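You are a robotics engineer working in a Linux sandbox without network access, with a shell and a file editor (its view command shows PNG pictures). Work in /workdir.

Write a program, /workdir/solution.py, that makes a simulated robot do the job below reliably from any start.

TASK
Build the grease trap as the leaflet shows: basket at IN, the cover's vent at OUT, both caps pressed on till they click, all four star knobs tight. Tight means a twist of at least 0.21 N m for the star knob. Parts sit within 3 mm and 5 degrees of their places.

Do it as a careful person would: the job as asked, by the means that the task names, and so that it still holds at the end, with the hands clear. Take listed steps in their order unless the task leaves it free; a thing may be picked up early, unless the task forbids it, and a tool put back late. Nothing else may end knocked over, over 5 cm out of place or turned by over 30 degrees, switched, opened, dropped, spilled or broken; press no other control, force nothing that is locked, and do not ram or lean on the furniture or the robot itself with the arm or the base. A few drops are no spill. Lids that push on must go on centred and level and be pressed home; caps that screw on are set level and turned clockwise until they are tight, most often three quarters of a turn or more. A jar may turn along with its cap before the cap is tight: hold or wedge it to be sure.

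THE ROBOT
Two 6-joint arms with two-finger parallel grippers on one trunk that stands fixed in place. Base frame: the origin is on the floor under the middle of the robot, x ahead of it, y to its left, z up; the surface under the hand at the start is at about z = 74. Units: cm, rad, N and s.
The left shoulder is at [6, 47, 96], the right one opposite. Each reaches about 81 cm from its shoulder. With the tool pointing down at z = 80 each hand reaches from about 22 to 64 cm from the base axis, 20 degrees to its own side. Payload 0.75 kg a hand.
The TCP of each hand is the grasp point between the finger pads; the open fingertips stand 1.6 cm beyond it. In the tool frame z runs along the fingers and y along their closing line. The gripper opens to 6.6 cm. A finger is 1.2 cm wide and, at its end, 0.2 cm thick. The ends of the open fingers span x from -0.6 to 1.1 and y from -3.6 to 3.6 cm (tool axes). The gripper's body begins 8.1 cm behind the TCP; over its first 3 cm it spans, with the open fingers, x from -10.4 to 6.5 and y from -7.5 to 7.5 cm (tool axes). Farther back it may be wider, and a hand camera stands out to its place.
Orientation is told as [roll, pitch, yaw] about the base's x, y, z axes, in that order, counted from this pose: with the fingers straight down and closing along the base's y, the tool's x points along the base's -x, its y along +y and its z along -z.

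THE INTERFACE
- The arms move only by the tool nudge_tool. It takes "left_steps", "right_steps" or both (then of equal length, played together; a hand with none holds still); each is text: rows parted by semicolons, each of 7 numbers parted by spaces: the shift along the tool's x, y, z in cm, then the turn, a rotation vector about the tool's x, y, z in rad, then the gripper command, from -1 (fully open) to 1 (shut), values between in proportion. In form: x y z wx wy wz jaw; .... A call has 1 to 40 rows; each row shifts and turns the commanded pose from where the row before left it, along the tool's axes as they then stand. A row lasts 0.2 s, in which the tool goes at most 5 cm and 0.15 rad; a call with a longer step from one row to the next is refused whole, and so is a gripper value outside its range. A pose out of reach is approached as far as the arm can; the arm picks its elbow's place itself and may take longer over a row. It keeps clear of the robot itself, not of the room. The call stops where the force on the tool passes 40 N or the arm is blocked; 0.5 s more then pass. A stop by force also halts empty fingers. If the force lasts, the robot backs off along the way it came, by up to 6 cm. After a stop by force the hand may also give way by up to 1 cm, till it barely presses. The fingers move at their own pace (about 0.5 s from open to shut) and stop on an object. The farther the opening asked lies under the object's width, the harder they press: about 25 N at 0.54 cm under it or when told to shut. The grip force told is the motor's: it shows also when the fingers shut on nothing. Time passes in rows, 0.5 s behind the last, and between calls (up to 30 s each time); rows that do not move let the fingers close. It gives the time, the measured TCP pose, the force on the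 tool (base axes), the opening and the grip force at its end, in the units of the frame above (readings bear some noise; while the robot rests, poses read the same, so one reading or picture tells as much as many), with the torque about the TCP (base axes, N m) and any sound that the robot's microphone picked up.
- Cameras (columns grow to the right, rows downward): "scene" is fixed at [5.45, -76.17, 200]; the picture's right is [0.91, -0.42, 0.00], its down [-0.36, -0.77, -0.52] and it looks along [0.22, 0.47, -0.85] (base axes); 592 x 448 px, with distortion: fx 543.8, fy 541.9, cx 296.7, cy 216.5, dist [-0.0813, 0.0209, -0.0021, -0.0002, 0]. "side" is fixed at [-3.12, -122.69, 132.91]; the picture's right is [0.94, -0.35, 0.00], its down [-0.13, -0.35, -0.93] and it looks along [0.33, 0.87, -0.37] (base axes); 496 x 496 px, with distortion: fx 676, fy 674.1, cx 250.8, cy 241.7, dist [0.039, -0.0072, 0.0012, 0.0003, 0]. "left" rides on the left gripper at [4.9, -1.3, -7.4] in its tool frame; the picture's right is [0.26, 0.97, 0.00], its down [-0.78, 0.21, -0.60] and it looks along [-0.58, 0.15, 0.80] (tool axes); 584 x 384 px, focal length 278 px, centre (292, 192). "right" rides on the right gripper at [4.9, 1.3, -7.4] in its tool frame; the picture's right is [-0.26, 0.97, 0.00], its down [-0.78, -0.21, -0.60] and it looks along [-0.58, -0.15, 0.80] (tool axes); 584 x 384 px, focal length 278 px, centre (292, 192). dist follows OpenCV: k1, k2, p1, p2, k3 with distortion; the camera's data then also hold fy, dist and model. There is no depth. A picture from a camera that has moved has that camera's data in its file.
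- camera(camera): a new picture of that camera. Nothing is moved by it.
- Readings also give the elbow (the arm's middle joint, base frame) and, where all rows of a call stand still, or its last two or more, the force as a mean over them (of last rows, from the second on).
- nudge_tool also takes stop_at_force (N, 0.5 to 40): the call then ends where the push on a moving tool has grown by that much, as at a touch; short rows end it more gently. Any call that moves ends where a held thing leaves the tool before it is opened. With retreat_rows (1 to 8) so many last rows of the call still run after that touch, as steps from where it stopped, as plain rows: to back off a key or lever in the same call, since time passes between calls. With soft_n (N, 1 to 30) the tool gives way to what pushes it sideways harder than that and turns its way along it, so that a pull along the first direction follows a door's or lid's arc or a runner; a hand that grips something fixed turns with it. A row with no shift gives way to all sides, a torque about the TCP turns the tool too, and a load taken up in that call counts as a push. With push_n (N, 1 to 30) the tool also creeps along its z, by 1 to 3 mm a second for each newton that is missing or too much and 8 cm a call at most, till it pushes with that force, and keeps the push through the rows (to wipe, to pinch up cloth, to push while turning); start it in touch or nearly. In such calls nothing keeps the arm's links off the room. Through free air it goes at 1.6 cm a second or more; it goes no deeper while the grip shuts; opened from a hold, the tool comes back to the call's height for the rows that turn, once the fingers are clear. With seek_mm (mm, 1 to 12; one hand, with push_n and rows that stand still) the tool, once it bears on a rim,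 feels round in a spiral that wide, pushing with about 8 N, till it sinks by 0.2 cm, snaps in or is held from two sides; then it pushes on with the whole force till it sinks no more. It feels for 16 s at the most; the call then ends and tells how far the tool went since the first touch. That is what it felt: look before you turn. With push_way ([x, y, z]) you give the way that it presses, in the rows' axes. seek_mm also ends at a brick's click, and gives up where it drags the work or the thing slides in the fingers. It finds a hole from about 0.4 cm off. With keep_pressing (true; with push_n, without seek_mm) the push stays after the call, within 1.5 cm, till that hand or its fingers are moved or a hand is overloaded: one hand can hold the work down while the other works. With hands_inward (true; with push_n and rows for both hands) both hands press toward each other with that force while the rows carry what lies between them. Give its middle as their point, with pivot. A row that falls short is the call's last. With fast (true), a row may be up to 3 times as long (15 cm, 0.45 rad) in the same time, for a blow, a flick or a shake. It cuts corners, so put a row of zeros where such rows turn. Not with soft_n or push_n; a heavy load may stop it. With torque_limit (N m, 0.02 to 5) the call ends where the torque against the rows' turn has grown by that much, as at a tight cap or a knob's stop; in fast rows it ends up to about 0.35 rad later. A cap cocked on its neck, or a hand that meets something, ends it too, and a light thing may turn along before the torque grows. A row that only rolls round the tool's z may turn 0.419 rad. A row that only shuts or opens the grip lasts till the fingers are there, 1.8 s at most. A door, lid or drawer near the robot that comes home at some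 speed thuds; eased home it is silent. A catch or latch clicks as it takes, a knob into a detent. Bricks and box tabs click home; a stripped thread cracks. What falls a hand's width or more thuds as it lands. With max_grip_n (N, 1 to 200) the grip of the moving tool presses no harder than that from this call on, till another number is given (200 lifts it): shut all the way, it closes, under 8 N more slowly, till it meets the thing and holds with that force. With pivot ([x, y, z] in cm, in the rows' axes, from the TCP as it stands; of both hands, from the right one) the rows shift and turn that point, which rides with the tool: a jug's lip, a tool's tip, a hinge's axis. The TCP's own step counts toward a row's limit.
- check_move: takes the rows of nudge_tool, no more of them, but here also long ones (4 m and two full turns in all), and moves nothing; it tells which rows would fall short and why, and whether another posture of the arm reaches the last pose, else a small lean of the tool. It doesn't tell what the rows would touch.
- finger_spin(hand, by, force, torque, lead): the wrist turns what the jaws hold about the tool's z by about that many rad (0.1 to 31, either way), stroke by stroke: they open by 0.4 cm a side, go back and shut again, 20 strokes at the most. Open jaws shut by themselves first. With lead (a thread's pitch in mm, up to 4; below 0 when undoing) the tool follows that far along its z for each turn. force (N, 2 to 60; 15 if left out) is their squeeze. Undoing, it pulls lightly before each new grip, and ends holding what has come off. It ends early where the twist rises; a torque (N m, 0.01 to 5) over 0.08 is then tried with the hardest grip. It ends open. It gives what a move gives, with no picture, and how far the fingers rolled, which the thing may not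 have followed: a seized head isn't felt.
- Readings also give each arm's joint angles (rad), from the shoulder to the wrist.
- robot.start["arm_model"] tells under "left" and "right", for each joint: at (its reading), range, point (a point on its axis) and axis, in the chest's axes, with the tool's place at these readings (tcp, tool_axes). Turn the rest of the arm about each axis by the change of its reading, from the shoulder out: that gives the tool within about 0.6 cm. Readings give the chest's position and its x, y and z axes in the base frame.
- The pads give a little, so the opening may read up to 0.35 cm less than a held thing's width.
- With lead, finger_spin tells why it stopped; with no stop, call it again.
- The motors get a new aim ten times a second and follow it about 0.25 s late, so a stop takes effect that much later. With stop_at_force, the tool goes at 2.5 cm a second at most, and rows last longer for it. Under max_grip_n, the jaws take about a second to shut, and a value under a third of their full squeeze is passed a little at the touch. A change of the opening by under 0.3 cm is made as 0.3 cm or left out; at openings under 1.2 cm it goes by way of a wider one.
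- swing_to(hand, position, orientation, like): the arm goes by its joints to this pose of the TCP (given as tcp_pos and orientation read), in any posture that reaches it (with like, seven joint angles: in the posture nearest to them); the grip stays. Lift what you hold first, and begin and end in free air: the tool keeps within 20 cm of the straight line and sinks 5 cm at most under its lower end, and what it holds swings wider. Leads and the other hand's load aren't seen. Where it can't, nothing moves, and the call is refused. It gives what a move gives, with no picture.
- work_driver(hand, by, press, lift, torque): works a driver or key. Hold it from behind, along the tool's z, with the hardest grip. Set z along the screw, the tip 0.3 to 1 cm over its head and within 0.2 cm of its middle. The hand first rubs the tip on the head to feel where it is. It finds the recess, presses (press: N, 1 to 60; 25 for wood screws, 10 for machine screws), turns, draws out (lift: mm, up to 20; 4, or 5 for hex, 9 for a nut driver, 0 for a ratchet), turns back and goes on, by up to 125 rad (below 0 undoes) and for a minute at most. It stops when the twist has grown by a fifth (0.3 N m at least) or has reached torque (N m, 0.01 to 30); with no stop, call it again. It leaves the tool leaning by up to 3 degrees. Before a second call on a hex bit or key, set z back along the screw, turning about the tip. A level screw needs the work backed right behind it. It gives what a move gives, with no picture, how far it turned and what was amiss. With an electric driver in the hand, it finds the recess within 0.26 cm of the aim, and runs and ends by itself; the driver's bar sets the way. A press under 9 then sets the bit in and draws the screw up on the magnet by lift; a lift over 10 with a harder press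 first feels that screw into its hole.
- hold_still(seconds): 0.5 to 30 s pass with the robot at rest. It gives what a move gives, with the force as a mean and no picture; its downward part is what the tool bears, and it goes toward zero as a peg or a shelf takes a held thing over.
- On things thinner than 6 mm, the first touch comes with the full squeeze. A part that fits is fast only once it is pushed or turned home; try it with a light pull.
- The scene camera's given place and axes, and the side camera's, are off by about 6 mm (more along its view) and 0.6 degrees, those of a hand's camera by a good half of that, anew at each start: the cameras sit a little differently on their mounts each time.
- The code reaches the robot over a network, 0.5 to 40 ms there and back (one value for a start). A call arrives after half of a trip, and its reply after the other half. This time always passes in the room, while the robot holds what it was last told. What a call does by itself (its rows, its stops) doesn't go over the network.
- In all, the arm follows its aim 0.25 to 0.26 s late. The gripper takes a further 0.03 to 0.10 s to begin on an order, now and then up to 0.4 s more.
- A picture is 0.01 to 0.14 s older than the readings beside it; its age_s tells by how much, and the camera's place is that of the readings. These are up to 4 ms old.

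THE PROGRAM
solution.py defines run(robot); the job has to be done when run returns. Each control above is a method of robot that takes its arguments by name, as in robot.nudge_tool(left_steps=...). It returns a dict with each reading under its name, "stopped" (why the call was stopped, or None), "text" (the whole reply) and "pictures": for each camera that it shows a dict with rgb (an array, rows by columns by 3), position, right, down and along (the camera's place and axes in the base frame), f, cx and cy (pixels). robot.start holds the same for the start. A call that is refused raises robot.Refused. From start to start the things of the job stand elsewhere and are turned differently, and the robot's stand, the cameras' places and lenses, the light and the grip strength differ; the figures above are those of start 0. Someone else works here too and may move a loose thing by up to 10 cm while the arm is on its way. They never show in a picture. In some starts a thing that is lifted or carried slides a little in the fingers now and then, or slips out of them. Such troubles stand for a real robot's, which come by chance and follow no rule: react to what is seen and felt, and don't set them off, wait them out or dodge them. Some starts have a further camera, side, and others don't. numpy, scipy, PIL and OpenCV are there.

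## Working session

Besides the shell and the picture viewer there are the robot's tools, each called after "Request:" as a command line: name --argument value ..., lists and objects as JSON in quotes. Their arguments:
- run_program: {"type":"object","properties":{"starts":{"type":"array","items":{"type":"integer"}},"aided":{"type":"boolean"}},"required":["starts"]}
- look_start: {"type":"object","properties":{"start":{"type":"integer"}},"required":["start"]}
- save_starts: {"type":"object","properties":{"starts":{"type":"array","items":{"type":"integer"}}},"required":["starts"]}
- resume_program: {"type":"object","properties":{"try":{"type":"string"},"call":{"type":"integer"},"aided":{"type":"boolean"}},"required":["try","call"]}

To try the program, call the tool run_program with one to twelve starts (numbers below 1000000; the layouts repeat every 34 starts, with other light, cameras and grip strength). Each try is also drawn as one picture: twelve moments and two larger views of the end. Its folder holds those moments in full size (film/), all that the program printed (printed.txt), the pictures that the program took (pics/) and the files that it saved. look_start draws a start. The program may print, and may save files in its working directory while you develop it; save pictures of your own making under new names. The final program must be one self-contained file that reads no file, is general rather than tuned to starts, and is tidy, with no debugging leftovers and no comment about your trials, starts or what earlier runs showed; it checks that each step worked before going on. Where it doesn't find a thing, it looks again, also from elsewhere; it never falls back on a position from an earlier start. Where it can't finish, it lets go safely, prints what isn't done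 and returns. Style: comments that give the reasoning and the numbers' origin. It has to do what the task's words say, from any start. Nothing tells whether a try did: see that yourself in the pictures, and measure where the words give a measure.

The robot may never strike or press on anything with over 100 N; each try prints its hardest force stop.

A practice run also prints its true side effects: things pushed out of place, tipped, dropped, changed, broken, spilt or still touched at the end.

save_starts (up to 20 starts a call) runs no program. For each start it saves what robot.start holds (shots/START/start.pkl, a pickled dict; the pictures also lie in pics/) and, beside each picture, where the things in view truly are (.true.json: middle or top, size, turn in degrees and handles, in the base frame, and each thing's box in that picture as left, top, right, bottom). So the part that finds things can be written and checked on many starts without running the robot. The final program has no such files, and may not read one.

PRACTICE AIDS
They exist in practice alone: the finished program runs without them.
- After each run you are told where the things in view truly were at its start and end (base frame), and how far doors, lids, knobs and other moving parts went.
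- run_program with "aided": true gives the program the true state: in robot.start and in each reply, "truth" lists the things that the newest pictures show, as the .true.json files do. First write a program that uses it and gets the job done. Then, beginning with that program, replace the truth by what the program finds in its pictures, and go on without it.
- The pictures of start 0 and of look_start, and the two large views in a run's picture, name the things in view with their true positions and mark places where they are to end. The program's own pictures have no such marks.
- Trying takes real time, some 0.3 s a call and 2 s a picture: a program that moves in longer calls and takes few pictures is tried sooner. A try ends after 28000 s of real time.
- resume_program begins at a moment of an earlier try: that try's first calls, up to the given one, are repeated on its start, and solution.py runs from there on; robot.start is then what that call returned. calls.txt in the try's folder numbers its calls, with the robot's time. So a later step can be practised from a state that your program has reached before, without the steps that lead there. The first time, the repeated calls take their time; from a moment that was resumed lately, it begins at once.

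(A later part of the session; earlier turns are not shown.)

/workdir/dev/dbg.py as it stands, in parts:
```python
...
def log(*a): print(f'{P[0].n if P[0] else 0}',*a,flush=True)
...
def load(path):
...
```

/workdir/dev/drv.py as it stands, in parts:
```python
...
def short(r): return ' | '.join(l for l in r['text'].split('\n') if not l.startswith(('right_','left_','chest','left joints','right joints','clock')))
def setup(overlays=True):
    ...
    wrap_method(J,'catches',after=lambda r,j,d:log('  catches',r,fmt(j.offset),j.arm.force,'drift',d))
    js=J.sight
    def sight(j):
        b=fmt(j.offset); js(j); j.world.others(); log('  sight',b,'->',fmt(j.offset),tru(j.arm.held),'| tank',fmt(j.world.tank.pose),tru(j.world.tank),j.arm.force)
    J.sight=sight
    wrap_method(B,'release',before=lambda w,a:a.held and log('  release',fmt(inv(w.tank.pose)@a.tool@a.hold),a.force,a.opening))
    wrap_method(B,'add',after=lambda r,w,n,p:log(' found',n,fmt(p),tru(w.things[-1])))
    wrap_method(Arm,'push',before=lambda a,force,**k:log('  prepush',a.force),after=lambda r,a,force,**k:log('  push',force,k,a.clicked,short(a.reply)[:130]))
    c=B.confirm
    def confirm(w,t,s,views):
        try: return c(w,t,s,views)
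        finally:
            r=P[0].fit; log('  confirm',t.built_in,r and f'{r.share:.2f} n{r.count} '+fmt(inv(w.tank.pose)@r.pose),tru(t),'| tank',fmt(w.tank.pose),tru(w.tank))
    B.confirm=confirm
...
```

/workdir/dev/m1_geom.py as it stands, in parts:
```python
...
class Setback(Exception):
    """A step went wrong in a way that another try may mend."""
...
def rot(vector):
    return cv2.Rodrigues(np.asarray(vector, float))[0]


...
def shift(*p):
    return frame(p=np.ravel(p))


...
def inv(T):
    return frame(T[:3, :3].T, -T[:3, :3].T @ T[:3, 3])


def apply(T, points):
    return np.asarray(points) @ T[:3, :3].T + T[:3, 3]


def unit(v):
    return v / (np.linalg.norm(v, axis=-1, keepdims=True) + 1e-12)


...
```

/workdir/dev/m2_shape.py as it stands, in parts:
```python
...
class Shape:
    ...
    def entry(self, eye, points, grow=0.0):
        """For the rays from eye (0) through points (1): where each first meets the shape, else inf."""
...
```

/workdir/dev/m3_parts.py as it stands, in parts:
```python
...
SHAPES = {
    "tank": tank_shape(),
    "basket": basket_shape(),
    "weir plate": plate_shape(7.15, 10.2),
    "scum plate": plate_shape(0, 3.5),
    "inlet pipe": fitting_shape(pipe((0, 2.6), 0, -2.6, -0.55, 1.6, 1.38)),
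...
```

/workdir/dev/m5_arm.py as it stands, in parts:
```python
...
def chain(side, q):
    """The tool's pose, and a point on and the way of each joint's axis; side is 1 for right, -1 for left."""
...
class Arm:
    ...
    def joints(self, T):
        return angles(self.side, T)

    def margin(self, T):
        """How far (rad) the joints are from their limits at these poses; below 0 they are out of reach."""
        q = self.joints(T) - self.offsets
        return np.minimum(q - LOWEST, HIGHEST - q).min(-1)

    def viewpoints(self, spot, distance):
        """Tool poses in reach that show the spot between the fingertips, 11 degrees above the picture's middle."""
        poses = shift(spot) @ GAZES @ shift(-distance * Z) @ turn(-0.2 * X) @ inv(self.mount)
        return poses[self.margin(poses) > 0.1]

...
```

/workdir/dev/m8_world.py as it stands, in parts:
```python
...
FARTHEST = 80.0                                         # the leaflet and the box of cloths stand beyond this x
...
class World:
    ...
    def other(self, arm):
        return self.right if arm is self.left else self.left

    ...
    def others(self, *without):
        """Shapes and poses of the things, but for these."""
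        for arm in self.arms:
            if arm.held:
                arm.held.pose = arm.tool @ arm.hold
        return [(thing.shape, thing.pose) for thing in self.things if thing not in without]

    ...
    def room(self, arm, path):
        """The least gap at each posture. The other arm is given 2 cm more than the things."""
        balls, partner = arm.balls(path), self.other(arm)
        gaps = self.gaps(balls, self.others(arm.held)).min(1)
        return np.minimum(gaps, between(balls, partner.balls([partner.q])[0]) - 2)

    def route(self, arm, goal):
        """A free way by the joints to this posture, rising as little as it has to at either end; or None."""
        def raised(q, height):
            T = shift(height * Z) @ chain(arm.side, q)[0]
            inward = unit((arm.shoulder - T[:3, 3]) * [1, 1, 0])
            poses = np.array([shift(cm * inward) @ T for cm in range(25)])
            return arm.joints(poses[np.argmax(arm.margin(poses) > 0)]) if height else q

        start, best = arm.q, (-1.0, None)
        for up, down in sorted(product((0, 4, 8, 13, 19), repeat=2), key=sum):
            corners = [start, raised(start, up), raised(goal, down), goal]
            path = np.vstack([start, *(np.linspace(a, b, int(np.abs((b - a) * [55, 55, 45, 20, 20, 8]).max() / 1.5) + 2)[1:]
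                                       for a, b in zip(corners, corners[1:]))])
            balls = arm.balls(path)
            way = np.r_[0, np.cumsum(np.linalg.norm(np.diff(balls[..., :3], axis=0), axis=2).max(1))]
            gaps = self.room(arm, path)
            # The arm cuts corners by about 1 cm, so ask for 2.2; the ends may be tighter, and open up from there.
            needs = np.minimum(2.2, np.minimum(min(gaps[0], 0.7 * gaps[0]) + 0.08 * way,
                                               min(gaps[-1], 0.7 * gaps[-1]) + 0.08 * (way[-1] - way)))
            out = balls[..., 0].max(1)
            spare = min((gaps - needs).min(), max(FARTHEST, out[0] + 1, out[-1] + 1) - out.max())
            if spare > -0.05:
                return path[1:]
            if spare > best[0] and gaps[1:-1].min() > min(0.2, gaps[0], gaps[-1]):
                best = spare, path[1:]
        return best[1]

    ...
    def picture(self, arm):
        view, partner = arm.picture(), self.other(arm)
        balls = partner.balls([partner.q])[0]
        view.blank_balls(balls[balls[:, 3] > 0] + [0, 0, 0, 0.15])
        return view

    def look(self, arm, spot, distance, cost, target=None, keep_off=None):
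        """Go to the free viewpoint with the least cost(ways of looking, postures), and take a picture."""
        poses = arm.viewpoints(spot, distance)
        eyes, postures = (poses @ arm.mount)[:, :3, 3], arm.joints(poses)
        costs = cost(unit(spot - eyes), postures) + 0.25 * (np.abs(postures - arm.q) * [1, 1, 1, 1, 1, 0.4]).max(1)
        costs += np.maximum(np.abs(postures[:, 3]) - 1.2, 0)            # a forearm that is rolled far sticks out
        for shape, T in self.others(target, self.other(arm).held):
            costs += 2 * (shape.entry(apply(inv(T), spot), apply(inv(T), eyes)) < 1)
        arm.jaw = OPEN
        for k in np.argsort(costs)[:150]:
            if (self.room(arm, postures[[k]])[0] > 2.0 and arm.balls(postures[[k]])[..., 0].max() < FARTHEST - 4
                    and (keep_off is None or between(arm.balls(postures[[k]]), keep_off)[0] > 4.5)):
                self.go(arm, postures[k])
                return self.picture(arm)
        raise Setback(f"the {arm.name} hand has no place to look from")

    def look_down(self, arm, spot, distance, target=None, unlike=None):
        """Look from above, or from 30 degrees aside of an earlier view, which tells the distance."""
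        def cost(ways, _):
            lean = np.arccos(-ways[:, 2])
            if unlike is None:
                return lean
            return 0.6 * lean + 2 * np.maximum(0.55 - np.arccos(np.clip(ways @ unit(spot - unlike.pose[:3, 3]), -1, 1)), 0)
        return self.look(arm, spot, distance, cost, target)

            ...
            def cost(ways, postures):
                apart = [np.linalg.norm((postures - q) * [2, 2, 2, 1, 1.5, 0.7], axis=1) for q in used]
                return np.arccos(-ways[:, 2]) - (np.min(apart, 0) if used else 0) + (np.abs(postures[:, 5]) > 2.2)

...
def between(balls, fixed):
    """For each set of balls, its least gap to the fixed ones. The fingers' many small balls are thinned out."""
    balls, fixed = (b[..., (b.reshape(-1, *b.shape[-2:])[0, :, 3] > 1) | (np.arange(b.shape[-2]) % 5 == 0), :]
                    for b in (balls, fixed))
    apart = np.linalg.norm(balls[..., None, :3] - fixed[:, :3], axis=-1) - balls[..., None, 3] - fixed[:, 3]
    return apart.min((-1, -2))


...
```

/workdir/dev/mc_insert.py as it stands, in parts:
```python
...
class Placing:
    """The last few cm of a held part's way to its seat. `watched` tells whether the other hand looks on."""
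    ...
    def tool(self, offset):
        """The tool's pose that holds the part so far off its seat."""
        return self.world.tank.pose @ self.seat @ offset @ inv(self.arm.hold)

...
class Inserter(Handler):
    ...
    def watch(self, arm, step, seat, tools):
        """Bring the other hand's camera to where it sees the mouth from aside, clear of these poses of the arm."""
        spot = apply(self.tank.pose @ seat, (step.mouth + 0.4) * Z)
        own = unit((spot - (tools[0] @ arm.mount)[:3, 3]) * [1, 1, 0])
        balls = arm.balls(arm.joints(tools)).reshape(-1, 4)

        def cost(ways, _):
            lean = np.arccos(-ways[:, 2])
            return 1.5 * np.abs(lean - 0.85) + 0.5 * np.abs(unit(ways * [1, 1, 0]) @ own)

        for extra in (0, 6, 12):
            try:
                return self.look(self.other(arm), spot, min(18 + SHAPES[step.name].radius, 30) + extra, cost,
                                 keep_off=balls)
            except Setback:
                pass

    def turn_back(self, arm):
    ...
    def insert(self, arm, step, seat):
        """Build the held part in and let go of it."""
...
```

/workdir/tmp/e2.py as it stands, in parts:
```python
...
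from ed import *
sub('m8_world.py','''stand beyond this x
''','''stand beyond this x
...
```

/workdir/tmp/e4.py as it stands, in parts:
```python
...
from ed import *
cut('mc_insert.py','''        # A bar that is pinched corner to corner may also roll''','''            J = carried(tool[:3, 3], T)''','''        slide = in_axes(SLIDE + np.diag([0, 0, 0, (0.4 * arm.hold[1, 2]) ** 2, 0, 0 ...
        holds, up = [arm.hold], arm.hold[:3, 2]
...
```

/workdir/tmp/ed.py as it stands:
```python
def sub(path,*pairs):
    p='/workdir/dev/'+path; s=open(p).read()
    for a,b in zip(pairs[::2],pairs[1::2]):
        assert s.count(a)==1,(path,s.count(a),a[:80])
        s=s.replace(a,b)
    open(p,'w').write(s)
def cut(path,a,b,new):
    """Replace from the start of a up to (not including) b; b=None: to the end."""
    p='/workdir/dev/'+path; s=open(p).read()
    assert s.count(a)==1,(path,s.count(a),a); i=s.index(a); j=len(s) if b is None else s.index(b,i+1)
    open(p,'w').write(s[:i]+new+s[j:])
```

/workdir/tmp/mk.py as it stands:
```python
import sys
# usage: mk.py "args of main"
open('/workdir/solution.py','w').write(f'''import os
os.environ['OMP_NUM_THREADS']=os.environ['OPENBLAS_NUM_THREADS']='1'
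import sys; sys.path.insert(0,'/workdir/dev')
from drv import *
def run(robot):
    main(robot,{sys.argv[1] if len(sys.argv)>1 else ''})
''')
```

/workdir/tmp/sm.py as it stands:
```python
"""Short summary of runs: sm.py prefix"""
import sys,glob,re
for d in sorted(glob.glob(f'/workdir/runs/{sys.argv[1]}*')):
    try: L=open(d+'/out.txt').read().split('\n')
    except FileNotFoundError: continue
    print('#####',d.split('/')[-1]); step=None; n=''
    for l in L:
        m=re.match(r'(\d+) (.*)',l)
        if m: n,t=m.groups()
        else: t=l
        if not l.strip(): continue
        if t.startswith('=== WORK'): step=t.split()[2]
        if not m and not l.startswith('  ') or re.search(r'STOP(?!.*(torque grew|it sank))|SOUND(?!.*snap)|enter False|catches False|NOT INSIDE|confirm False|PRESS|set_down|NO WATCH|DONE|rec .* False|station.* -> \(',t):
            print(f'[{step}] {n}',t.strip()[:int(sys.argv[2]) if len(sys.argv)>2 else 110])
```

```bash
cd /workdir && export OMP_NUM_THREADS=1 && python - <<'E'
import sys; sys.path.insert(0,'tmp')
from ed import *
cut('m8_world.py','    def route(self, arm, goal):','            balls = arm.balls(path)\n','''    def ways(self, arm, goal):
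        """Ways by the joints to this posture that rise ever higher at either end: first straight up, then a little
        to the roomiest side."""
        def rise(q, aside=np.zeros(3)):
            postures = [q]
            for height in (4, 8, 13, 19):
                T = shift(aside + height * Z) @ chain(arm.side, q)[0]
                inward = unit((arm.shoulder - T[:3, 3]) * [1, 1, 0])
                poses = np.array([shift(cm * inward) @ T for cm in range(25)])
                postures.append(arm.joints(poses[np.argmax(arm.margin(poses) > 0)]))
            return postures

        def filled(corners):
            levers = np.array([55, 55, 45, 20, 20, 8])              # cm that the hand moves per rad
            return np.vstack([corners[0], *(np.linspace(a, b, int(np.abs((b - a) * levers).max() / 1.5) + 2)[1:]
                                            for a, b in zip(corners, corners[1:]))])

        def roomiest(q):
            rises = [rise(q), *(rise(q, 2.5 * rot(k * np.pi / 4 * Z) @ X) for k in range(8))]
            return max(rises, key=lambda corners: np.log(np.clip(self.room(arm, filled(corners)), 0.01, 2.2)).mean())

        for lifted in (rise, roomiest):
            ups, downs = lifted(arm.q), lifted(goal)
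            for up, down in sorted(product(range(5), repeat=2), key=sum):
                yield filled(ups[:up + 1] + downs[down::-1])

    def route(self, arm, goal):
        """The first of these ways that is free, else the least tight one that touches nothing; or None."""
        best = (-1.0, None)
        for path in self.ways(arm, goal):
''')
cut('m8_world.py','    def look(self, arm, spot','    def look_down(','''    def viewpoints(self, arm, spot, distance, cost, target, keep_off):
        """Free postures for looking at a spot: the nearest first, and of these the one with the least
        cost(ways of looking, postures)."""
        for extra in (0, 6, 12):
            poses = arm.viewpoints(spot, distance + extra)
            eyes, postures = (poses @ arm.mount)[:, :3, 3], arm.joints(poses)
            costs = cost(unit(spot - eyes), postures) + 0.25 * (np.abs(postures - arm.q) * [1, 1, 1, 1, 1, 0.4]).max(1)
            costs += np.maximum(np.abs(postures[:, 3]) - 1.2, 0)        # a forearm that is rolled far sticks out
            for shape, T in self.others(target, self.other(arm).held):
                costs += 2 * (shape.entry(apply(inv(T), spot), apply(inv(T), eyes)) < 1)
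            for posture in postures[np.argsort(costs)[:150]]:
                balls = arm.balls([posture])
                if (self.room(arm, [posture])[0] > 2.0 and balls[..., 0].max() < FARTHEST - 4
                        and (keep_off is None or between(balls, keep_off)[0] > 4.5)):
                    yield posture

    def look(self, arm, spot, distance, cost, target=None, keep_off=None):
        """Take a picture from the best viewpoint that the arm gets to."""
        arm.jaw, failed = OPEN, []
        for posture in self.viewpoints(arm, spot, distance, cost, target, keep_off):
            if all(np.abs(posture - q).max() > 0.5 for q in failed):
                try:
                    self.go(arm, posture)
                    return self.picture(arm)
                except Setback:
                    failed.append(posture)
            if len(failed) > 2:
                break
        raise Setback(f"the {arm.name} hand has no place to look from")

''')
sub('mc_insert.py','''        for extra in (0, 6, 12):
            try:
                return self.look(self.other(arm), spot, min(18 + SHAPES[step.name].radius, 30) + extra, cost,
                                 keep_off=balls)
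            except Setback:
                pass
''','''        try:
            return self.look(self.other(arm), spot, min(18 + SHAPES[step.name].radius, 30), cost, keep_off=balls)
        except Setback:
            return None
''')
s=open('dev/drv.py').read()
s=s.replace("    c=B.confirm\n","""    g=B.go
    def go(w,a,goal):
        try: return g(w,a,goal)
        except Setback as e:
            log('  GOFAIL',e,a.q,a.joints(goal) if goal.ndim==2 else goal,w.other(a).q,short(a.reply)[:250]); raise
    B.go=go
    c=B.confirm
""")
open('dev/drv.py','w').write(s)
E
python - <<'E'
import sys,time; sys.path.insert(0,'/workdir/dev')
from me_main import *
from dbg import *
w=load('runs/045_start180/ck_889.pkl'); st=STEPS[13]; a=w.left
for seat in st.seats[[0,4,10]]:
  job=Placing(w,a,st,seat); T=job.tool(shift((st.clear+0.8)*Z)); t=time.time()
  g=a.joints(T); r=w.route(a,g); print(g,r is not None and (len(r),w.room(a,r).round(1)),time.time()-t)
E
python tmp/sm.py 045 120 | awk '/#####/{p=!($2~/178|180|182|185/)} p' | grep -v station | cut -c1-150 | head -70
```

```text
[0.5  0.33 1.63 0.57 1.01 1.74] (39, array([1. , 1.5, 2. , 2.5, 3. , 3. , 3. , 3. , 3. , 3. , 3. , 3. , 3. , 3. , 3. , 2.6, 2.4, 2.7, 2.8, 2.5, 1.9, 2.2, 2.5, 2.8, 3. , 3. , 3. , 3. , 3. , 3. , 3. , 3. , 3. , 3. , 3. , 3. , 3. , 3. ,
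       2.6])) 0.7957627773284912
[ 0.91  0.41  1.51 -0.57  1.18 -1.55] (49, array([1. , 1.5, 2. , 2.5, 3. , 3. , 3. , 3. , 3. , 3. , 3. , 3. , 3. , 3. , 3. , 3. , 3. , 3. , 3. , 3. , 3. , 3. , 3. , 3. , 3. , 3. , 3. , 3. , 3. , 3. , 3. , 3. , 3. , 3. , 3. , 3. , 3. , 3. ,
       3. , 3. , 3. , 3. , 3. , 3. , 3. , 3. , 3. , 3. , 2.6])) 1.0546023845672607
[0.51 0.71 1.   0.44 1.73 0.99] (54, array([1. , 1.5, 2. , 2.5, 3. , 3. , 3. , 3. , 3. , 3. , 3. , 3. , 3. , 3. , 3. , 2.6, 2.3, 2.6, 2.8, 3. , 2.8, 2.5, 2.2, 2.3, 2.5, 2.7, 3. , 3. , 3. , 3. , 3. , 3. , 3. , 3. , 2.8, 2.9, 3. , 3. ,
       3. , 3. , 3. , 3. , 3. , 3. , 3. , 3. , 3. , 3. , 3. , 3. , 3. , 3. , 2.9, 2.6])) 1.0596885681152344
##### 045_start170
[6] 288 set_down (43.68 -42.18 76.38 y-167.7 t58.0)
[7] 334 rodding cap: the rodding cap is no longer where it was
[7] 346 rec rodding cap False (32.71 23.31 74.82 y0.1 t5.2) E[-0.7  -6.54  0.06] Y-32 T0
[11] 711 catches False (-0.27 0.19 1.90 y22.8 t0.8) [ 0.2 -0.1 -3.4] drift [0. 0.]
[13] 945 DONE 2105.6
##### 045_start171
[3] 204 NOT INSIDE
[5] 281 NOT INSIDE
[6] 334 set_down (44.85 -33.32 76.38 y102.3 t58.0)
[13] 1053 DONE 2272.3
##### 045_start173
[13] 941 DONE 2115.7
##### 045_start174
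[6] 297 set_down (57.52 -39.46 76.38 y132.3 t58.0)
[13] 1021 DONE 2232.2
##### 045_start175
[1] 132 enter False height 12.26 (-0.47 0.45 12.26 y0.3 t1.9) [-3.  -3.   9.7]
[6] 319 set_down (50.42 -42.14 76.38 y-162.3 t58.0)
[9] 426 star knob: the star knob is no longer where it was
[9] 438 rec star knob False (32.22 36.00 74.72 y32.0 t0.0) E[-5.18  2.1  -0.08] Y179 T0
[12] 815 rec star knob False (30.43 44.11 74.18 y62.2 t16.1) E[ 0.37 -0.27  0.05] Y-119 T11
[13] 981 DONE 2131.4
##### 045_start181
[11] 741 catches False (0.46 -0.11 1.99 y20.4 t0.9) [-0.3 -0.3 -4. ] drift [-0.   -0.11]
[13] 1021 DONE 2185.6
```

```bash
cd /workdir; python tmp/mk.py ""
```

```text
(no output)
```

Request:
run_program --starts '[178,180,182,185,172,176,177,179,183,184,186,187]' --aided true

```text
start 178: the program ran to its end; ended at 2653 s after 1242 calls; force stops 0; side effects: none; picture: runs/046_start178/film.png
truly, at the start (base frame, cm): grease trap tank middle [55.3, -7.4, 81.2], turned -72.0 degrees; strainer basket middle [69.3, -55.6, 80.3], turned -105.0 degrees; weir plate middle [62.3, -28.8, 80.9], turned -88.0 degrees; scum plate middle [62.6, -36.0, 80.9], turned -88.0 degrees; weir plate middle [62.4, -32.4, 80.9], turned -88.0 degrees; scum plate middle [62.7, -39.6, 80.9], turned -88.0 degrees; inlet pipe middle [45.9, -31.9, 79.2], turned -88.0 degrees; outlet tee middle [39.0, -39.0, 77.1], turned 118.0 degrees; grease trap cover middle [68.2, 25.3, 76.8], turned -24.0 degrees; rodding cap middle [43.7, 20.4, 75.9], turned 180.0 degrees; star knob middle [49.1, 38.6, 75.6], turned -174.0 degrees; star knob middle [43.0, 42.8, 74.8], turned 147.0 degrees; star knob middle [48.8, 27.7, 75.6], turned 163.0 degrees; star knob middle [40.6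, 29.6, 75.6], turned -164.0 degrees; vent cap middle [43.1, 12.6, 75.6], turned 1.0 degrees; lid board middle [56.2, 24.8, 74.4], turned -90.0 degrees
truly, at the end (base frame, cm): grease trap tank middle [46.0, -4.3, 81.2], turned 101.0 degrees; strainer basket middle [47.8, -12.7, 80.3], turned 101.0 degrees; weir plate middle [46.9, -8.2, 80.5], turned 101.0 degrees; scum plate middle [45.0, 0.4, 80.5], turned 101.0 degrees; weir plate middle [45.6, -2.5, 80.5], turned 101.0 degrees; scum plate middle [46.3, -5.3, 80.5], turned 101.0 degrees; inlet pipe middle [48.6, -16.9, 83.6], turned -79.0 degrees; outlet tee middle [43.7, 7.2, 81.2], turned 101.0 degrees; grease trap cover middle [45.9, -4.4, 89.0], turned 101.0 degrees; rodding cap middle [44.1, 5.1, 85.4], turned 160.0 degrees; star knob middle [52.8, 7.3, 88.3], turned 7.0 degrees; star knob middle [56.7, -12.3, 88.3], turned -88.0 degrees; star knob middle [39.3, -15.8, 88.3], turned -116.0 degrees; star knob middle [35.3, 3.8, 88.3], turned 157.0 degrees; vent cap middle [44.1, 5.0, 88.7], turned -34.0 degrees

start 180: the program ran to its end; ended at 2102 s after 926 calls; force stops 0; side effects: none; picture: runs/046_start180/film.png
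truly, at the start (base frame, cm): grease trap tank middle [48.5, 7.3, 81.2], turned 86.0 degrees; strainer basket middle [60.6, -37.9, 80.6], turned 37.0 degrees; weir plate middle [52.5, -13.4, 80.9], turned -90.0 degrees; scum plate middle [52.5, -20.6, 80.9], turned -90.0 degrees; weir plate middle [52.5, -17.0, 80.9], turned -90.0 degrees; scum plate middle [52.5, -24.2, 80.9], turned -90.0 degrees; inlet pipe middle [36.0, -15.9, 79.2], turned -90.0 degrees; outlet tee middle [33.0, -37.9, 77.1], turned -50.0 degrees; grease trap cover middle [50.5, 40.0, 76.8], turned -90.0 degrees; rodding cap middle [32.5, 35.5, 75.9], turned -180.0 degrees; star knob middle [36.2, 51.6, 75.6], turned 88.0 degrees; star knob middle [38.8, 59.0, 74.8], turned -1.0 degrees; star knob middle [37.5, 44.4, 75.6], turned -180.0 degrees; star knob middle [30.5, 48.8, 75.6], turned -1.0 degrees; vent cap middle [36.6, 27.9, 75.6], turned -92.0 degrees; lid board middle [45.0, 40.0, 74.4], turned -90.0 degrees
truly, at the end (base frame, cm): grease trap tank middle [34.1, 15.2, 81.2], turned -2.0 degrees; strainer basket middle [25.7, 15.5, 80.3], turned 178.0 degrees; weir plate middle [35.9, 15.2, 80.5], turned -2.0 degrees; scum plate middle [38.8, 15.1, 80.5], turned -2.0 degrees; weir plate middle [30.0, 15.3, 80.5], turned -2.0 degrees; scum plate middle [32.9, 15.3, 80.5], turned -2.0 degrees; inlet pipe middle [21.2, 15.5, 83.6], turned -1.0 degrees; outlet tee middle [45.7, 14.9, 81.2], turned -2.0 degrees; grease trap cover middle [34.0, 15.2, 89.0], turned -2.0 degrees; rodding cap middle [43.6, 15.0, 85.4], turned -169.0 degrees; star knob middle [43.8, 6.0, 88.3], turned -66.0 degrees; star knob middle [23.8, 6.6, 88.3], turned -66.0 degrees; star knob middle [44.3, 23.8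, 88.3], turned 145.0 degrees; star knob middle [24.3, 24.4, 88.3], turned -66.0 degrees; vent cap middle [43.6, 14.9, 88.7], turned -93.0 degrees

start 182: the program ran to its end; ended at 2354 s after 1033 calls; force stops 0; side effects: none; picture: runs/046_start182/film.png
truly, at the start (base frame, cm): grease trap tank middle [55.1, -7.7, 81.2], turned -92.0 degrees; strainer basket middle [62.5, -56.8, 80.3], turned -60.0 degrees; weir plate middle [62.5, -28.4, 80.9], turned -90.0 degrees; scum plate middle [62.5, -35.6, 80.9], turned -90.0 degrees; weir plate middle [62.5, -32.0, 80.9], turned -90.0 degrees; scum plate middle [62.5, -39.2, 80.9], turned -90.0 degrees; inlet pipe middle [46.0, -30.9, 79.2], turned -90.0 degrees; outlet tee middle [48.1, -49.7, 80.3], turned 126.0 degrees; grease trap cover middle [60.5, 25.0, 76.8], turned -90.0 degrees; rodding cap middle [43.0, 19.7, 75.9], turned 68.0 degrees; star knob middle [44.9, 37.1, 75.6], turned 174.0 degrees; star knob middle [46.4, 43.7, 74.8], turned 105.0 degrees; star knob middle [45.6, 31.9, 75.6], turned 174.0 degrees; star knob middle [41.3, 29.4, 75.6], turned 180.0 degrees; vent cap middle [39.7, 10.2, 75.2], turned 8.0 degrees; lid board middle [55.0, 25.0, 74.4], turned -90.0 degrees
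truly, at the end (base frame, cm): grease trap tank middle [40.7, -9.1, 81.2], turned 98.0 degrees; strainer basket middle [41.9, -17.6, 80.3], turned 98.0 degrees; weir plate middle [40.3, -7.3, 80.5], turned 98.0 degrees; scum plate middle [39.9, -4.4, 80.5], turned 98.0 degrees; weir plate middle [41.2, -13.1, 80.5], turned 98.0 degrees; scum plate middle [40.8, -10.2, 80.5], turned 98.0 degrees; inlet pipe middle [42.7, -21.8, 83.6], turned -82.0 degrees; outlet tee middle [39.0, 2.5, 81.2], turned 99.0 degrees; grease trap cover middle [40.7, -9.2, 89.0], turned 98.0 degrees; rodding cap middle [39.3, 0.4, 85.4], turned -15.0 degrees; star knob middle [33.4, -20.3, 88.3], turned -109.0 degrees; star knob middle [51.0, -17.6, 88.3], turned -146.0 degrees; star knob middle [48.0, 2.1, 88.3], turned 64.0 degrees; star knob middle [30.4, -0.5, 88.3], turned 90.0 degrees; vent cap middle [39.2, 0.3, 88.7], turned 120.0 degrees

start 185: the program ran to its end; ended at 2287 s after 1043 calls; force stops 0; side effects: none; picture: runs/046_start185/film.png
truly, at the start (base frame, cm): grease trap tank middle [49.1, -3.8, 81.2], turned 165.0 degrees; strainer basket middle [67.5, -42.2, 80.6], turned -102.0 degrees; weir plate middle [57.5, -23.4, 80.9], turned -90.0 degrees; scum plate middle [57.5, -30.6, 80.9], turned -90.0 degrees; weir plate middle [57.5, -27.0, 80.9], turned -90.0 degrees; scum plate middle [57.5, -34.2, 80.9], turned -90.0 degrees; inlet pipe middle [41.0, -25.9, 79.2], turned -90.0 degrees; outlet tee middle [50.0, -53.6, 76.3], turned -151.0 degrees; grease trap cover middle [55.3, 28.9, 76.8], turned -92.0 degrees; rodding cap middle [34.0, 26.6, 75.9], turned 36.0 degrees; star knob middle [44.8, 49.2, 74.8], turned 86.0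 degrees; star knob middle [37.4, 49.1, 74.8], turned -154.0 degrees; star knob middle [41.7, 30.9, 75.6], turned 126.0 degrees; star knob middle [39.2, 39.8, 75.6], turned -90.0 degrees; vent cap middle [40.4, 14.9, 75.4], turned -129.0 degrees; lid board middle [49.9, 29.1, 74.4], turned -92.0 degrees
truly, at the end (base frame, cm): grease trap tank middle [45.5, -3.1, 81.2], turned 127.0 degrees; strainer basket middle [50.7, -10.0, 80.3], turned 127.0 degrees; weir plate middle [47.8, -6.4, 80.5], turned 127.0 degrees; scum plate middle [42.7, 0.7, 80.5], turned 127.0 degrees; weir plate middle [44.4, -1.6, 80.5], turned 127.0 degrees; scum plate middle [46.1, -4.0, 80.5], turned 127.0 degrees; inlet pipe middle [53.3, -13.3, 83.6], turned 127.0 degrees; outlet tee middle [38.4, 6.2, 81.2], turned 127.0 degrees; grease trap cover middle [45.5, -3.3, 89.0], turned 127.0 degrees; rodding cap middle [39.7, 4.5, 85.4], turned 104.0 degrees; star knob middle [46.5, 10.2, 88.3], turned 65.0 degrees; star knob middle [44.5, -16.5, 88.3], turned -61.0 degrees; star knob middle [32.4, -0.6, 88.3], turned 124.0 degrees; star knob middle [58.7, -5.6, 88.3], turned 33.0 degrees; vent cap middle [39.7, 4.4, 88.7], turned -51.0 degrees

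start 172: the program ran to its end; ended at 2361 s after 1105 calls; force stops 0; side effects: none; picture: runs/046_start172/film.png
truly, at the start (base frame, cm): grease trap tank middle [51.0, -6.9, 81.2], turned -140.0 degrees; strainer basket middle [61.3, -56.2, 79.9], turned 88.0 degrees; weir plate middle [58.0, -28.0, 80.9], turned -92.0 degrees; scum plate middle [57.8, -35.2, 80.9], turned -92.0 degrees; weir plate middle [57.9, -31.6, 80.9], turned -92.0 degrees; scum plate middle [57.7, -38.8, 80.9], turned -92.0 degrees; inlet pipe middle [41.5, -30.0, 79.2], turned -92.0 degrees; outlet tee middle [35.3, -41.5, 77.1], turned 168.0 degrees; grease trap cover middle [59.1, 25.2, 76.8], turned -176.0 degrees; rodding cap middle [37.4, 20.5, 75.9], turned -179.0 degrees; star knob middle [38.3, 44.0, 74.8], turned 15.0 degrees; star knob middle [36.0, 36.0, 75.6], turned -179.0 degrees; star knob middle [41.8, 26.8, 75.6], turned 91.0 degrees; star knob middle [34.3, 30.4, 75.6], turned -53.0 degrees; vent cap middle [34.6, 14.0, 75.6], turned 160.0 degrees; lid board middle [49.9, 25.1, 74.4], turned -89.0 degrees
truly, at the end (base frame, cm): grease trap tank middle [45.5, -5.6, 81.2], turned 111.0 degrees; strainer basket middle [48.6, -13.7, 80.3], turned 111.0 degrees; weir plate middle [44.8, -3.9, 80.5], turned -69.0 degrees; scum plate middle [43.7, -1.2, 80.5], turned -69.0 degrees; weir plate middle [46.9, -9.4, 80.5], turned -68.0 degrees; scum plate middle [45.8, -6.6, 80.5], turned -68.0 degrees; inlet pipe middle [50.2, -17.5, 83.6], turned -68.0 degrees; outlet tee middle [41.1, 5.3, 81.2], turned 111.0 degrees; grease trap cover middle [45.4, -5.7, 89.0], turned 111.0 degrees; rodding cap middle [41.9, 3.3, 85.4], turned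 14.0 degrees; star knob middle [50.1, 7.0, 88.3], turned -102.0 degrees; star knob middle [33.5, 0.5, 88.3], turned 107.0 degrees; star knob middle [57.4, -11.6, 88.3], turned -133.0 degrees; star knob middle [40.8, -18.1, 88.3], turned 48.0 degrees; vent cap middle [41.9, 3.2, 88.7], turned 136.0 degrees

start 176: the program ran to its end; ended at 2569 s after 1221 calls; force stops 0; side effects: none; picture: runs/046_start176/film.png
truly, at the start (base frame, cm): grease trap tank middle [54.8, -6.7, 81.2], turned 106.0 degrees; strainer basket middle [59.7, -59.1, 79.9], turned 108.0 degrees; weir plate middle [62.5, -28.4, 80.9], turned -90.0 degrees; scum plate middle [62.5, -35.6, 80.9], turned -90.0 degrees; weir plate middle [62.5, -32.0, 80.9], turned -90.0 degrees; scum plate middle [62.5, -39.2, 80.9], turned -90.0 degrees; inlet pipe middle [46.0, -30.9, 79.2], turned -90.0 degrees; outlet tee middle [45.4, -42.2, 77.6], turned -122.0 degrees; grease trap cover middle [62.9, 28.8, 76.8], turned 89.0 degrees; rodding cap middle [39.7, 20.5, 75.9], turned -137.0 degrees; star knob middle [46.9, 35.6, 75.6], turned -178.0 degrees; star knob middle [46.0, 44.8, 74.8], turned 134.0 degrees; star knob middle [46.1, 30.4, 75.6], turned -84.0 degrees; star knob middle [41.7, 30.2, 75.6], turned -80.0 degrees; vent cap middle [41.1, 13.3, 75.6], turned 19.0 degrees; lid board middle [54.7, 24.8, 74.4], turned -88.0 degrees
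truly, at the end (base frame, cm): grease trap tank middle [44.9, -6.4, 81.2], turned 102.0 degrees; strainer basket middle [46.6, -14.7, 80.3], turned 102.0 degrees; weir plate middle [44.6, -4.6, 80.5], turned -78.0 degrees; scum plate middle [44.1, -1.7, 80.5], turned -78.0 degrees; weir plate middle [45.7, -10.3, 80.5], turned -78.0 degrees; scum plate middle [45.1, -7.5, 80.5], turned -78.0 degrees; inlet pipe middle [47.6, -18.9, 83.6], turned -78.0 degrees; outlet tee middle [42.5, 5.1, 81.2], turned 102.0 degrees; grease trap cover middle [45.0, -6.3, 89.0], turned 101.0 degrees; rodding cap middle [43.0, 3.1, 85.4], turned -141.0 degrees; star knob middle [38.3, -18.0, 88.3], turned -54.0 degrees; star knob middle [55.7, -14.4, 88.3], turned -113.0 degrees; star knob middle [51.6, 5.2, 88.3], turned -178.0 degrees; star knob middle [34.2, 1.6, 88.3], turned -147.0 degrees; vent cap middle [43.1, 3.1, 88.7], turned 79.0 degrees

start 177: the program ran to its end; ended at 2391 s after 1116 calls; force stops 0; side effects: none; picture: runs/046_start177/film.png
truly, at the start (base frame, cm): grease trap tank middle [52.9, -7.0, 81.2], turned 119.0 degrees; strainer basket middle [58.1, -49.9, 80.7], turned -154.0 degrees; weir plate middle [62.5, -28.4, 80.9], turned -90.0 degrees; scum plate middle [62.5, -35.6, 80.9], turned -90.0 degrees; weir plate middle [62.5, -32.0, 80.9], turned -90.0 degrees; scum plate middle [62.5, -39.2, 80.9], turned -90.0 degrees; inlet pipe middle [46.0, -30.9, 79.2], turned -90.0 degrees; outlet tee middle [47.5, -51.3, 77.1], turned -51.0 degrees; grease trap cover middle [60.5, 25.0, 76.8], turned -90.0 degrees; rodding cap middle [42.5, 20.5, 75.9], turned 180.0 degrees; star knob middle [55.8, 43.4, 74.8], turned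 -128.0 degrees; star knob middle [38.9, 42.3, 74.8], turned 14.0 degrees; star knob middle [46.2, 29.6, 75.6], turned -13.0 degrees; star knob middle [38.1, 30.9, 74.9], turned 126.0 degrees; vent cap middle [43.0, 14.1, 75.6], turned 77.0 degrees; lid board middle [55.0, 25.0, 74.4], turned -90.0 degrees
truly, at the end (base frame, cm): grease trap tank middle [43.7, -3.9, 81.2], turned 90.0 degrees; strainer basket middle [43.6, -12.5, 80.3], turned -90.0 degrees; weir plate middle [43.6, -7.9, 80.5], turned -90.0 degrees; scum plate middle [43.7, 0.9, 80.5], turned -90.0 degrees; weir plate middle [43.7, -2.1, 80.5], turned -90.0 degrees; scum plate middle [43.7, -5.0, 80.5], turned -90.0 degrees; inlet pipe middle [43.7, -16.7, 83.6], turned -90.0 degrees; outlet tee middle [43.7, 7.8, 81.2], turned 89.0 degrees; grease trap cover middle [43.6, -4.0, 89.0], turned 90.0 degrees; rodding cap middle [43.7, 5.7, 85.4], turned 40.0 degrees; star knob middle [52.5, -13.9, 88.3], turned -7.0 degrees; star knob middle [52.6, 6.1, 88.3], turned -4.0 degrees; star knob middle [34.7, -13.9, 88.3], turned 60.0 degrees; star knob middle [34.8, 6.1, 88.3], turned 79.0 degrees; vent cap middle [43.7, 5.6, 88.7], turned 47.0 degrees

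start 179: the program ran to its end; ended at 2462 s after 1108 calls; force stops 0; side effects: none; picture: runs/046_start179/film.png
truly, at the start (base frame, cm): grease trap tank middle [40.9, -3.3, 81.2], turned 170.0 degrees; strainer basket middle [59.3, -44.6, 80.7], turned -51.0 degrees; weir plate middle [52.5, -23.4, 80.9], turned -90.0 degrees; scum plate middle [52.5, -30.6, 80.9], turned -90.0 degrees; weir plate middle [52.5, -27.0, 80.9], turned -90.0 degrees; scum plate middle [52.5, -34.2, 80.9], turned -90.0 degrees; inlet pipe middle [36.0, -25.9, 79.2], turned -90.0 degrees; outlet tee middle [28.2, -45.4, 76.8], turned 100.0 degrees; grease trap cover middle [50.1, 29.0, 76.8], turned -92.0 degrees; rodding cap middle [30.2, 24.5, 75.9], turned -44.0 degrees; star knob middle [46.2, 49.2, 74.8], turned 98.0 degrees; star knob middle [29.5, 47.0, 74.8], turned 139.0 degrees; star knob middle [35.9, 35.5, 75.6], turned -34.0 degrees; star knob middle [29.8, 35.5, 75.6], turned -152.0 degrees; vent cap middle [33.8, 18.5, 75.6], turned 178.0 degrees; lid board middle [44.6, 29.2, 74.4], turned -92.0 degrees
truly, at the end (base frame, cm): grease trap tank middle [36.8, -3.2, 81.2], turned 98.0 degrees; strainer basket middle [38.1, -11.8, 80.3], turned 98.0 degrees; weir plate middle [37.3, -7.2, 80.5], turned 98.0 degrees; scum plate middle [36.2, 1.5, 80.5], turned 98.0 degrees; weir plate middle [36.5, -1.5, 80.5], turned 98.0 degrees; scum plate middle [36.9, -4.3, 80.5], turned 98.0 degrees; inlet pipe middle [38.7, -16.0, 83.6], turned 98.0 degrees; outlet tee middle [35.1, 8.3, 81.2], turned 98.0 degrees; grease trap cover middle [36.9, -3.3, 89.0], turned 98.0 degrees; rodding cap middle [35.4, 6.2, 85.4], turned 131.0 degrees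; star knob middle [47.1, -11.8, 88.3], turned -175.0 degrees; star knob middle [26.6, 5.4, 88.3], turned 37.0 degrees; star knob middle [44.2, 8.0, 88.3], turned -83.0 degrees; star knob middle [29.5, -14.4, 88.3], turned -85.0 degrees; vent cap middle [35.5, 6.2, 88.7], turned 74.0 degrees

start 183: the program ran to its end; ended at 2184 s after 982 calls; force stops 0; side effects: none; picture: runs/046_start183/film.png
truly, at the start (base frame, cm): grease trap tank middle [48.4, -7.4, 81.2], turned -5.0 degrees; strainer basket middle [59.8, -48.4, 80.7], turned 162.0 degrees; weir plate middle [52.2, -28.1, 80.9], turned -91.0 degrees; scum plate middle [52.0, -35.3, 80.9], turned -91.0 degrees; weir plate middle [52.1, -31.7, 80.9], turned -91.0 degrees; scum plate middle [52.0, -38.9, 80.9], turned -91.0 degrees; inlet pipe middle [35.6, -30.3, 79.2], turned -91.0 degrees; outlet tee middle [50.0, -49.6, 77.7], turned 13.0 degrees; grease trap cover middle [49.9, 24.6, 76.8], turned -92.0 degrees; rodding cap middle [34.1, 21.2, 75.9], turned 4.0 degrees; star knob middle [40.7, 44.9, 74.8], turned -142.0 degrees; star knob middle [31.7, 43.9, 74.8], turned 118.0 degrees; star knob middle [36.0, 30.7, 75.6], turned -173.0 degrees; star knob middle [30.9, 29.7, 75.6], turned 178.0 degrees; vent cap middle [33.5, 14.2, 75.6], turned 178.0 degrees; lid board middle [44.4, 24.8, 74.4], turned -92.0 degrees
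truly, at the end (base frame, cm): grease trap tank middle [39.3, -6.4, 81.2], turned 124.0 degrees; strainer basket middle [44.2, -13.5, 80.3], turned -55.0 degrees; weir plate middle [41.6, -9.7, 80.5], turned 124.0 degrees; scum plate middle [36.7, -2.4, 80.5], turned 124.0 degrees; weir plate middle [38.3, -4.9, 80.5], turned 124.0 degrees; scum plate middle [40.0, -7.3, 80.5], turned 124.0 degrees; inlet pipe middle [46.5, -17.0, 83.6], turned 124.0 degrees; outlet tee middle [32.8, 3.3, 81.2], turned 124.0 degrees; grease trap cover middle [39.2, -6.4, 89.0], turned 124.0 degrees; rodding cap middle [34.0, 1.6, 85.4], turned -82.0 degrees; star knob middle [37.5, -19.7, 88.3], turned 85.0 degrees; star knob middle [26.4, -3.0, 88.3], turned -95.0 degrees; star knob middle [41.2, 6.9, 88.3], turned 180.0 degrees; star knob middle [52.3, -9.7, 88.3], turned -58.0 degrees; vent cap middle [33.9, 1.6, 88.7], turned -59.0 degrees

start 184: the program ran to its end; ended at 2557 s after 1213 calls; force stops 1, the hardest at 42 N; side effects: none; picture: runs/046_start184/film.png
truly, at the start (base frame, cm): grease trap tank middle [45.8, -1.7, 81.2], turned -102.0 degrees; strainer basket middle [64.7, -45.3, 80.7], turned -107.0 degrees; weir plate middle [57.1, -23.0, 80.9], turned -91.0 degrees; scum plate middle [57.0, -30.2, 80.9], turned -91.0 degrees; weir plate middle [57.1, -26.6, 80.9], turned -91.0 degrees; scum plate middle [57.0, -33.8, 80.9], turned -91.0 degrees; inlet pipe middle [40.6, -25.3, 79.2], turned -91.0 degrees; outlet tee middle [46.9, -53.1, 76.8], turned 33.0 degrees; grease trap cover middle [60.3, 28.8, 76.8], turned 166.0 degrees; rodding cap middle [37.5, 25.5, 75.9], turned 180.0 degrees; star knob middle [42.5,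 41.0, 75.6], turned 180.0 degrees; star knob middle [33.0, 41.0, 75.1], turned -90.0 degrees; star knob middle [42.5, 34.4, 75.6], turned 180.0 degrees; star knob middle [34.2, 31.1, 75.6], turned -73.0 degrees; vent cap middle [36.1, 16.7, 75.6], turned -72.0 degrees; lid board middle [50.0, 30.0, 74.4], turned -90.0 degrees
truly, at the end (base frame, cm): grease trap tank middle [47.0, -1.9, 81.2], turned 128.0 degrees; strainer basket middle [52.4, -8.6, 80.3], turned -52.0 degrees; weir plate middle [49.5, -5.0, 80.5], turned -52.0 degrees; scum plate middle [44.0, 1.8, 80.5], turned -52.0 degrees; weir plate middle [45.8, -0.4, 80.5], turned -52.0 degrees; scum plate middle [47.6, -2.8, 80.5], turned -52.0 degrees; inlet pipe middle [55.0, -12.0, 83.6], turned -52.0 degrees; outlet tee middle [39.7, 7.3, 81.2], turned 128.0 degrees; grease trap cover middle [47.1, -1.9, 89.0], turned 128.0 degrees; rodding cap middle [41.0, 5.6, 85.4], turned 23.0 degrees; star knob middle [46.2, -15.3, 88.3], turned -61.0 degrees; star knob middle [33.8, 0.4, 88.3], turned 26.0 degrees; star knob middle [47.7, 11.5, 88.3], turned 96.0 degrees; star knob middle [60.1, -4.2, 88.3], turned 106.0 degrees; vent cap middle [41.2, 5.6, 88.7], turned -57.0 degrees

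start 186: the program ran to its end; ended at 2162 s after 1019 calls; force stops 0; side effects: none; picture: runs/046_start186/film.png
truly, at the start (base frame, cm): grease trap tank middle [44.8, 5.1, 81.2], turned -86.0 degrees; strainer basket middle [59.9, -35.8, 80.7], turned -142.0 degrees; weir plate middle [52.5, -13.4, 80.9], turned -90.0 degrees; scum plate middle [52.5, -20.6, 80.9], turned -90.0 degrees; weir plate middle [52.5, -17.0, 80.9], turned -90.0 degrees; scum plate middle [52.5, -24.2, 80.9], turned -90.0 degrees; inlet pipe middle [36.0, -15.9, 79.2], turned -90.0 degrees; outlet tee middle [28.8, -35.4, 76.8], turned 92.0 degrees; grease trap cover middle [50.5, 40.0, 76.8], turned -90.0 degrees; rodding cap middle [32.5, 35.5, 75.9], turned 180.0 degrees; star knob middle [36.3, 59.4, 74.8], turned -79.0 degrees; star knob middle [29.7, 58.6, 74.8], turned 65.0 degrees; star knob middle [36.6, 47.5, 75.6], turned 176.0 degrees; star knob middle [29.3, 44.1, 75.6], turned -38.0 degrees; vent cap middle [31.5, 28.4, 75.6], turned 179.0 degrees; lid board middle [45.0, 40.0, 74.4], turned -90.0 degrees
truly, at the end (base frame, cm): grease trap tank middle [38.6, 4.5, 81.2], turned 87.0 degrees; strainer basket middle [38.1, -4.0, 80.3], turned 87.0 degrees; weir plate middle [38.3, 0.5, 80.5], turned 87.0 degrees; scum plate middle [38.9, 9.2, 80.5], turned 87.0 degrees; weir plate middle [38.7, 6.3, 80.5], turned 87.0 degrees; scum plate middle [38.5, 3.4, 80.5], turned 87.0 degrees; inlet pipe middle [38.0, -8.4, 83.6], turned 87.0 degrees; outlet tee middle [39.3, 16.2, 81.2], turned 86.0 degrees; grease trap cover middle [38.7, 4.6, 89.0], turned 87.0 degrees; rodding cap middle [39.1, 14.1, 85.4], turned -37.0 degrees; star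 knob middle [29.2, -5.0, 88.3], turned -64.0 degrees; star knob middle [30.3, 15.0, 88.3], turned -9.0 degrees; star knob middle [47.0, -6.0, 88.3], turned -165.0 degrees; star knob middle [48.1, 14.0, 88.3], turned -68.0 degrees; vent cap middle [39.2, 14.1, 88.7], turned 159.0 degrees

start 187: the program ran to its end; ended at 2134 s after 966 calls; force stops 0; side effects: none; picture: runs/046_start187/film.png
truly, at the start (base frame, cm): grease trap tank middle [49.5, -6.6, 81.2], turned -48.0 degrees; strainer basket middle [59.6, -56.9, 79.9], turned 89.0 degrees; weir plate middle [52.5, -28.4, 80.9], turned -90.0 degrees; scum plate middle [52.5, -35.6, 80.9], turned -90.0 degrees; weir plate middle [52.5, -32.0, 80.9], turned -90.0 degrees; scum plate middle [52.5, -39.2, 80.9], turned -90.0 degrees; inlet pipe middle [36.0, -30.9, 79.2], turned -90.0 degrees; outlet tee middle [35.7, -62.4, 76.8], turned -89.0 degrees; grease trap cover middle [56.0, 25.2, 76.8], turned 3.0 degrees; rodding cap middle [34.8, 20.5, 75.9], turned -112.0 degrees; star knob middle [38.7, 42.3, 74.8], turned 99.0 degrees; star knob middle [31.5, 45.0, 74.8], turned -148.0 degrees; star knob middle [37.5, 29.4, 75.6], turned 180.0 degrees; star knob middle [31.3, 29.4, 75.6], turned 180.0 degrees; vent cap middle [36.4, 13.7, 75.6], turned 168.0 degrees; lid board middle [45.0, 25.0, 74.4], turned -90.0 degrees
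truly, at the end (base frame, cm): grease trap tank middle [39.5, -6.8, 81.2], turned 128.0 degrees; strainer basket middle [44.9, -13.5, 80.3], turned -52.0 degrees; weir plate middle [41.9, -10.0, 80.5], turned 128.0 degrees; scum plate middle [36.6, -3.0, 80.5], turned 128.0 degrees; weir plate middle [38.3, -5.3, 80.5], turned 128.0 degrees; scum plate middle [40.1, -7.6, 80.5], turned 128.0 degrees; inlet pipe middle [47.4, -16.9, 83.6], turned 128.0 degrees; outlet tee middle [32.2, 2.5, 81.2], turned 128.0 degrees; grease trap cover middle [39.6, -6.8, 89.0], turned 128.0 degrees; rodding cap middle [33.5, 0.8, 85.4], turned 132.0 degrees; star knob middle [38.6, -20.1, 88.3], turned -21.0 degrees; star knob middle [40.3, 6.6, 88.3], turned -84.0 degrees; star knob middle [52.6, -9.1, 88.3], turned -55.0 degrees; star knob middle [26.3, -4.4, 88.3], turned -175.0 degrees; vent cap middle [33.7, 0.8, 88.7], turned 132.0 degrees
```

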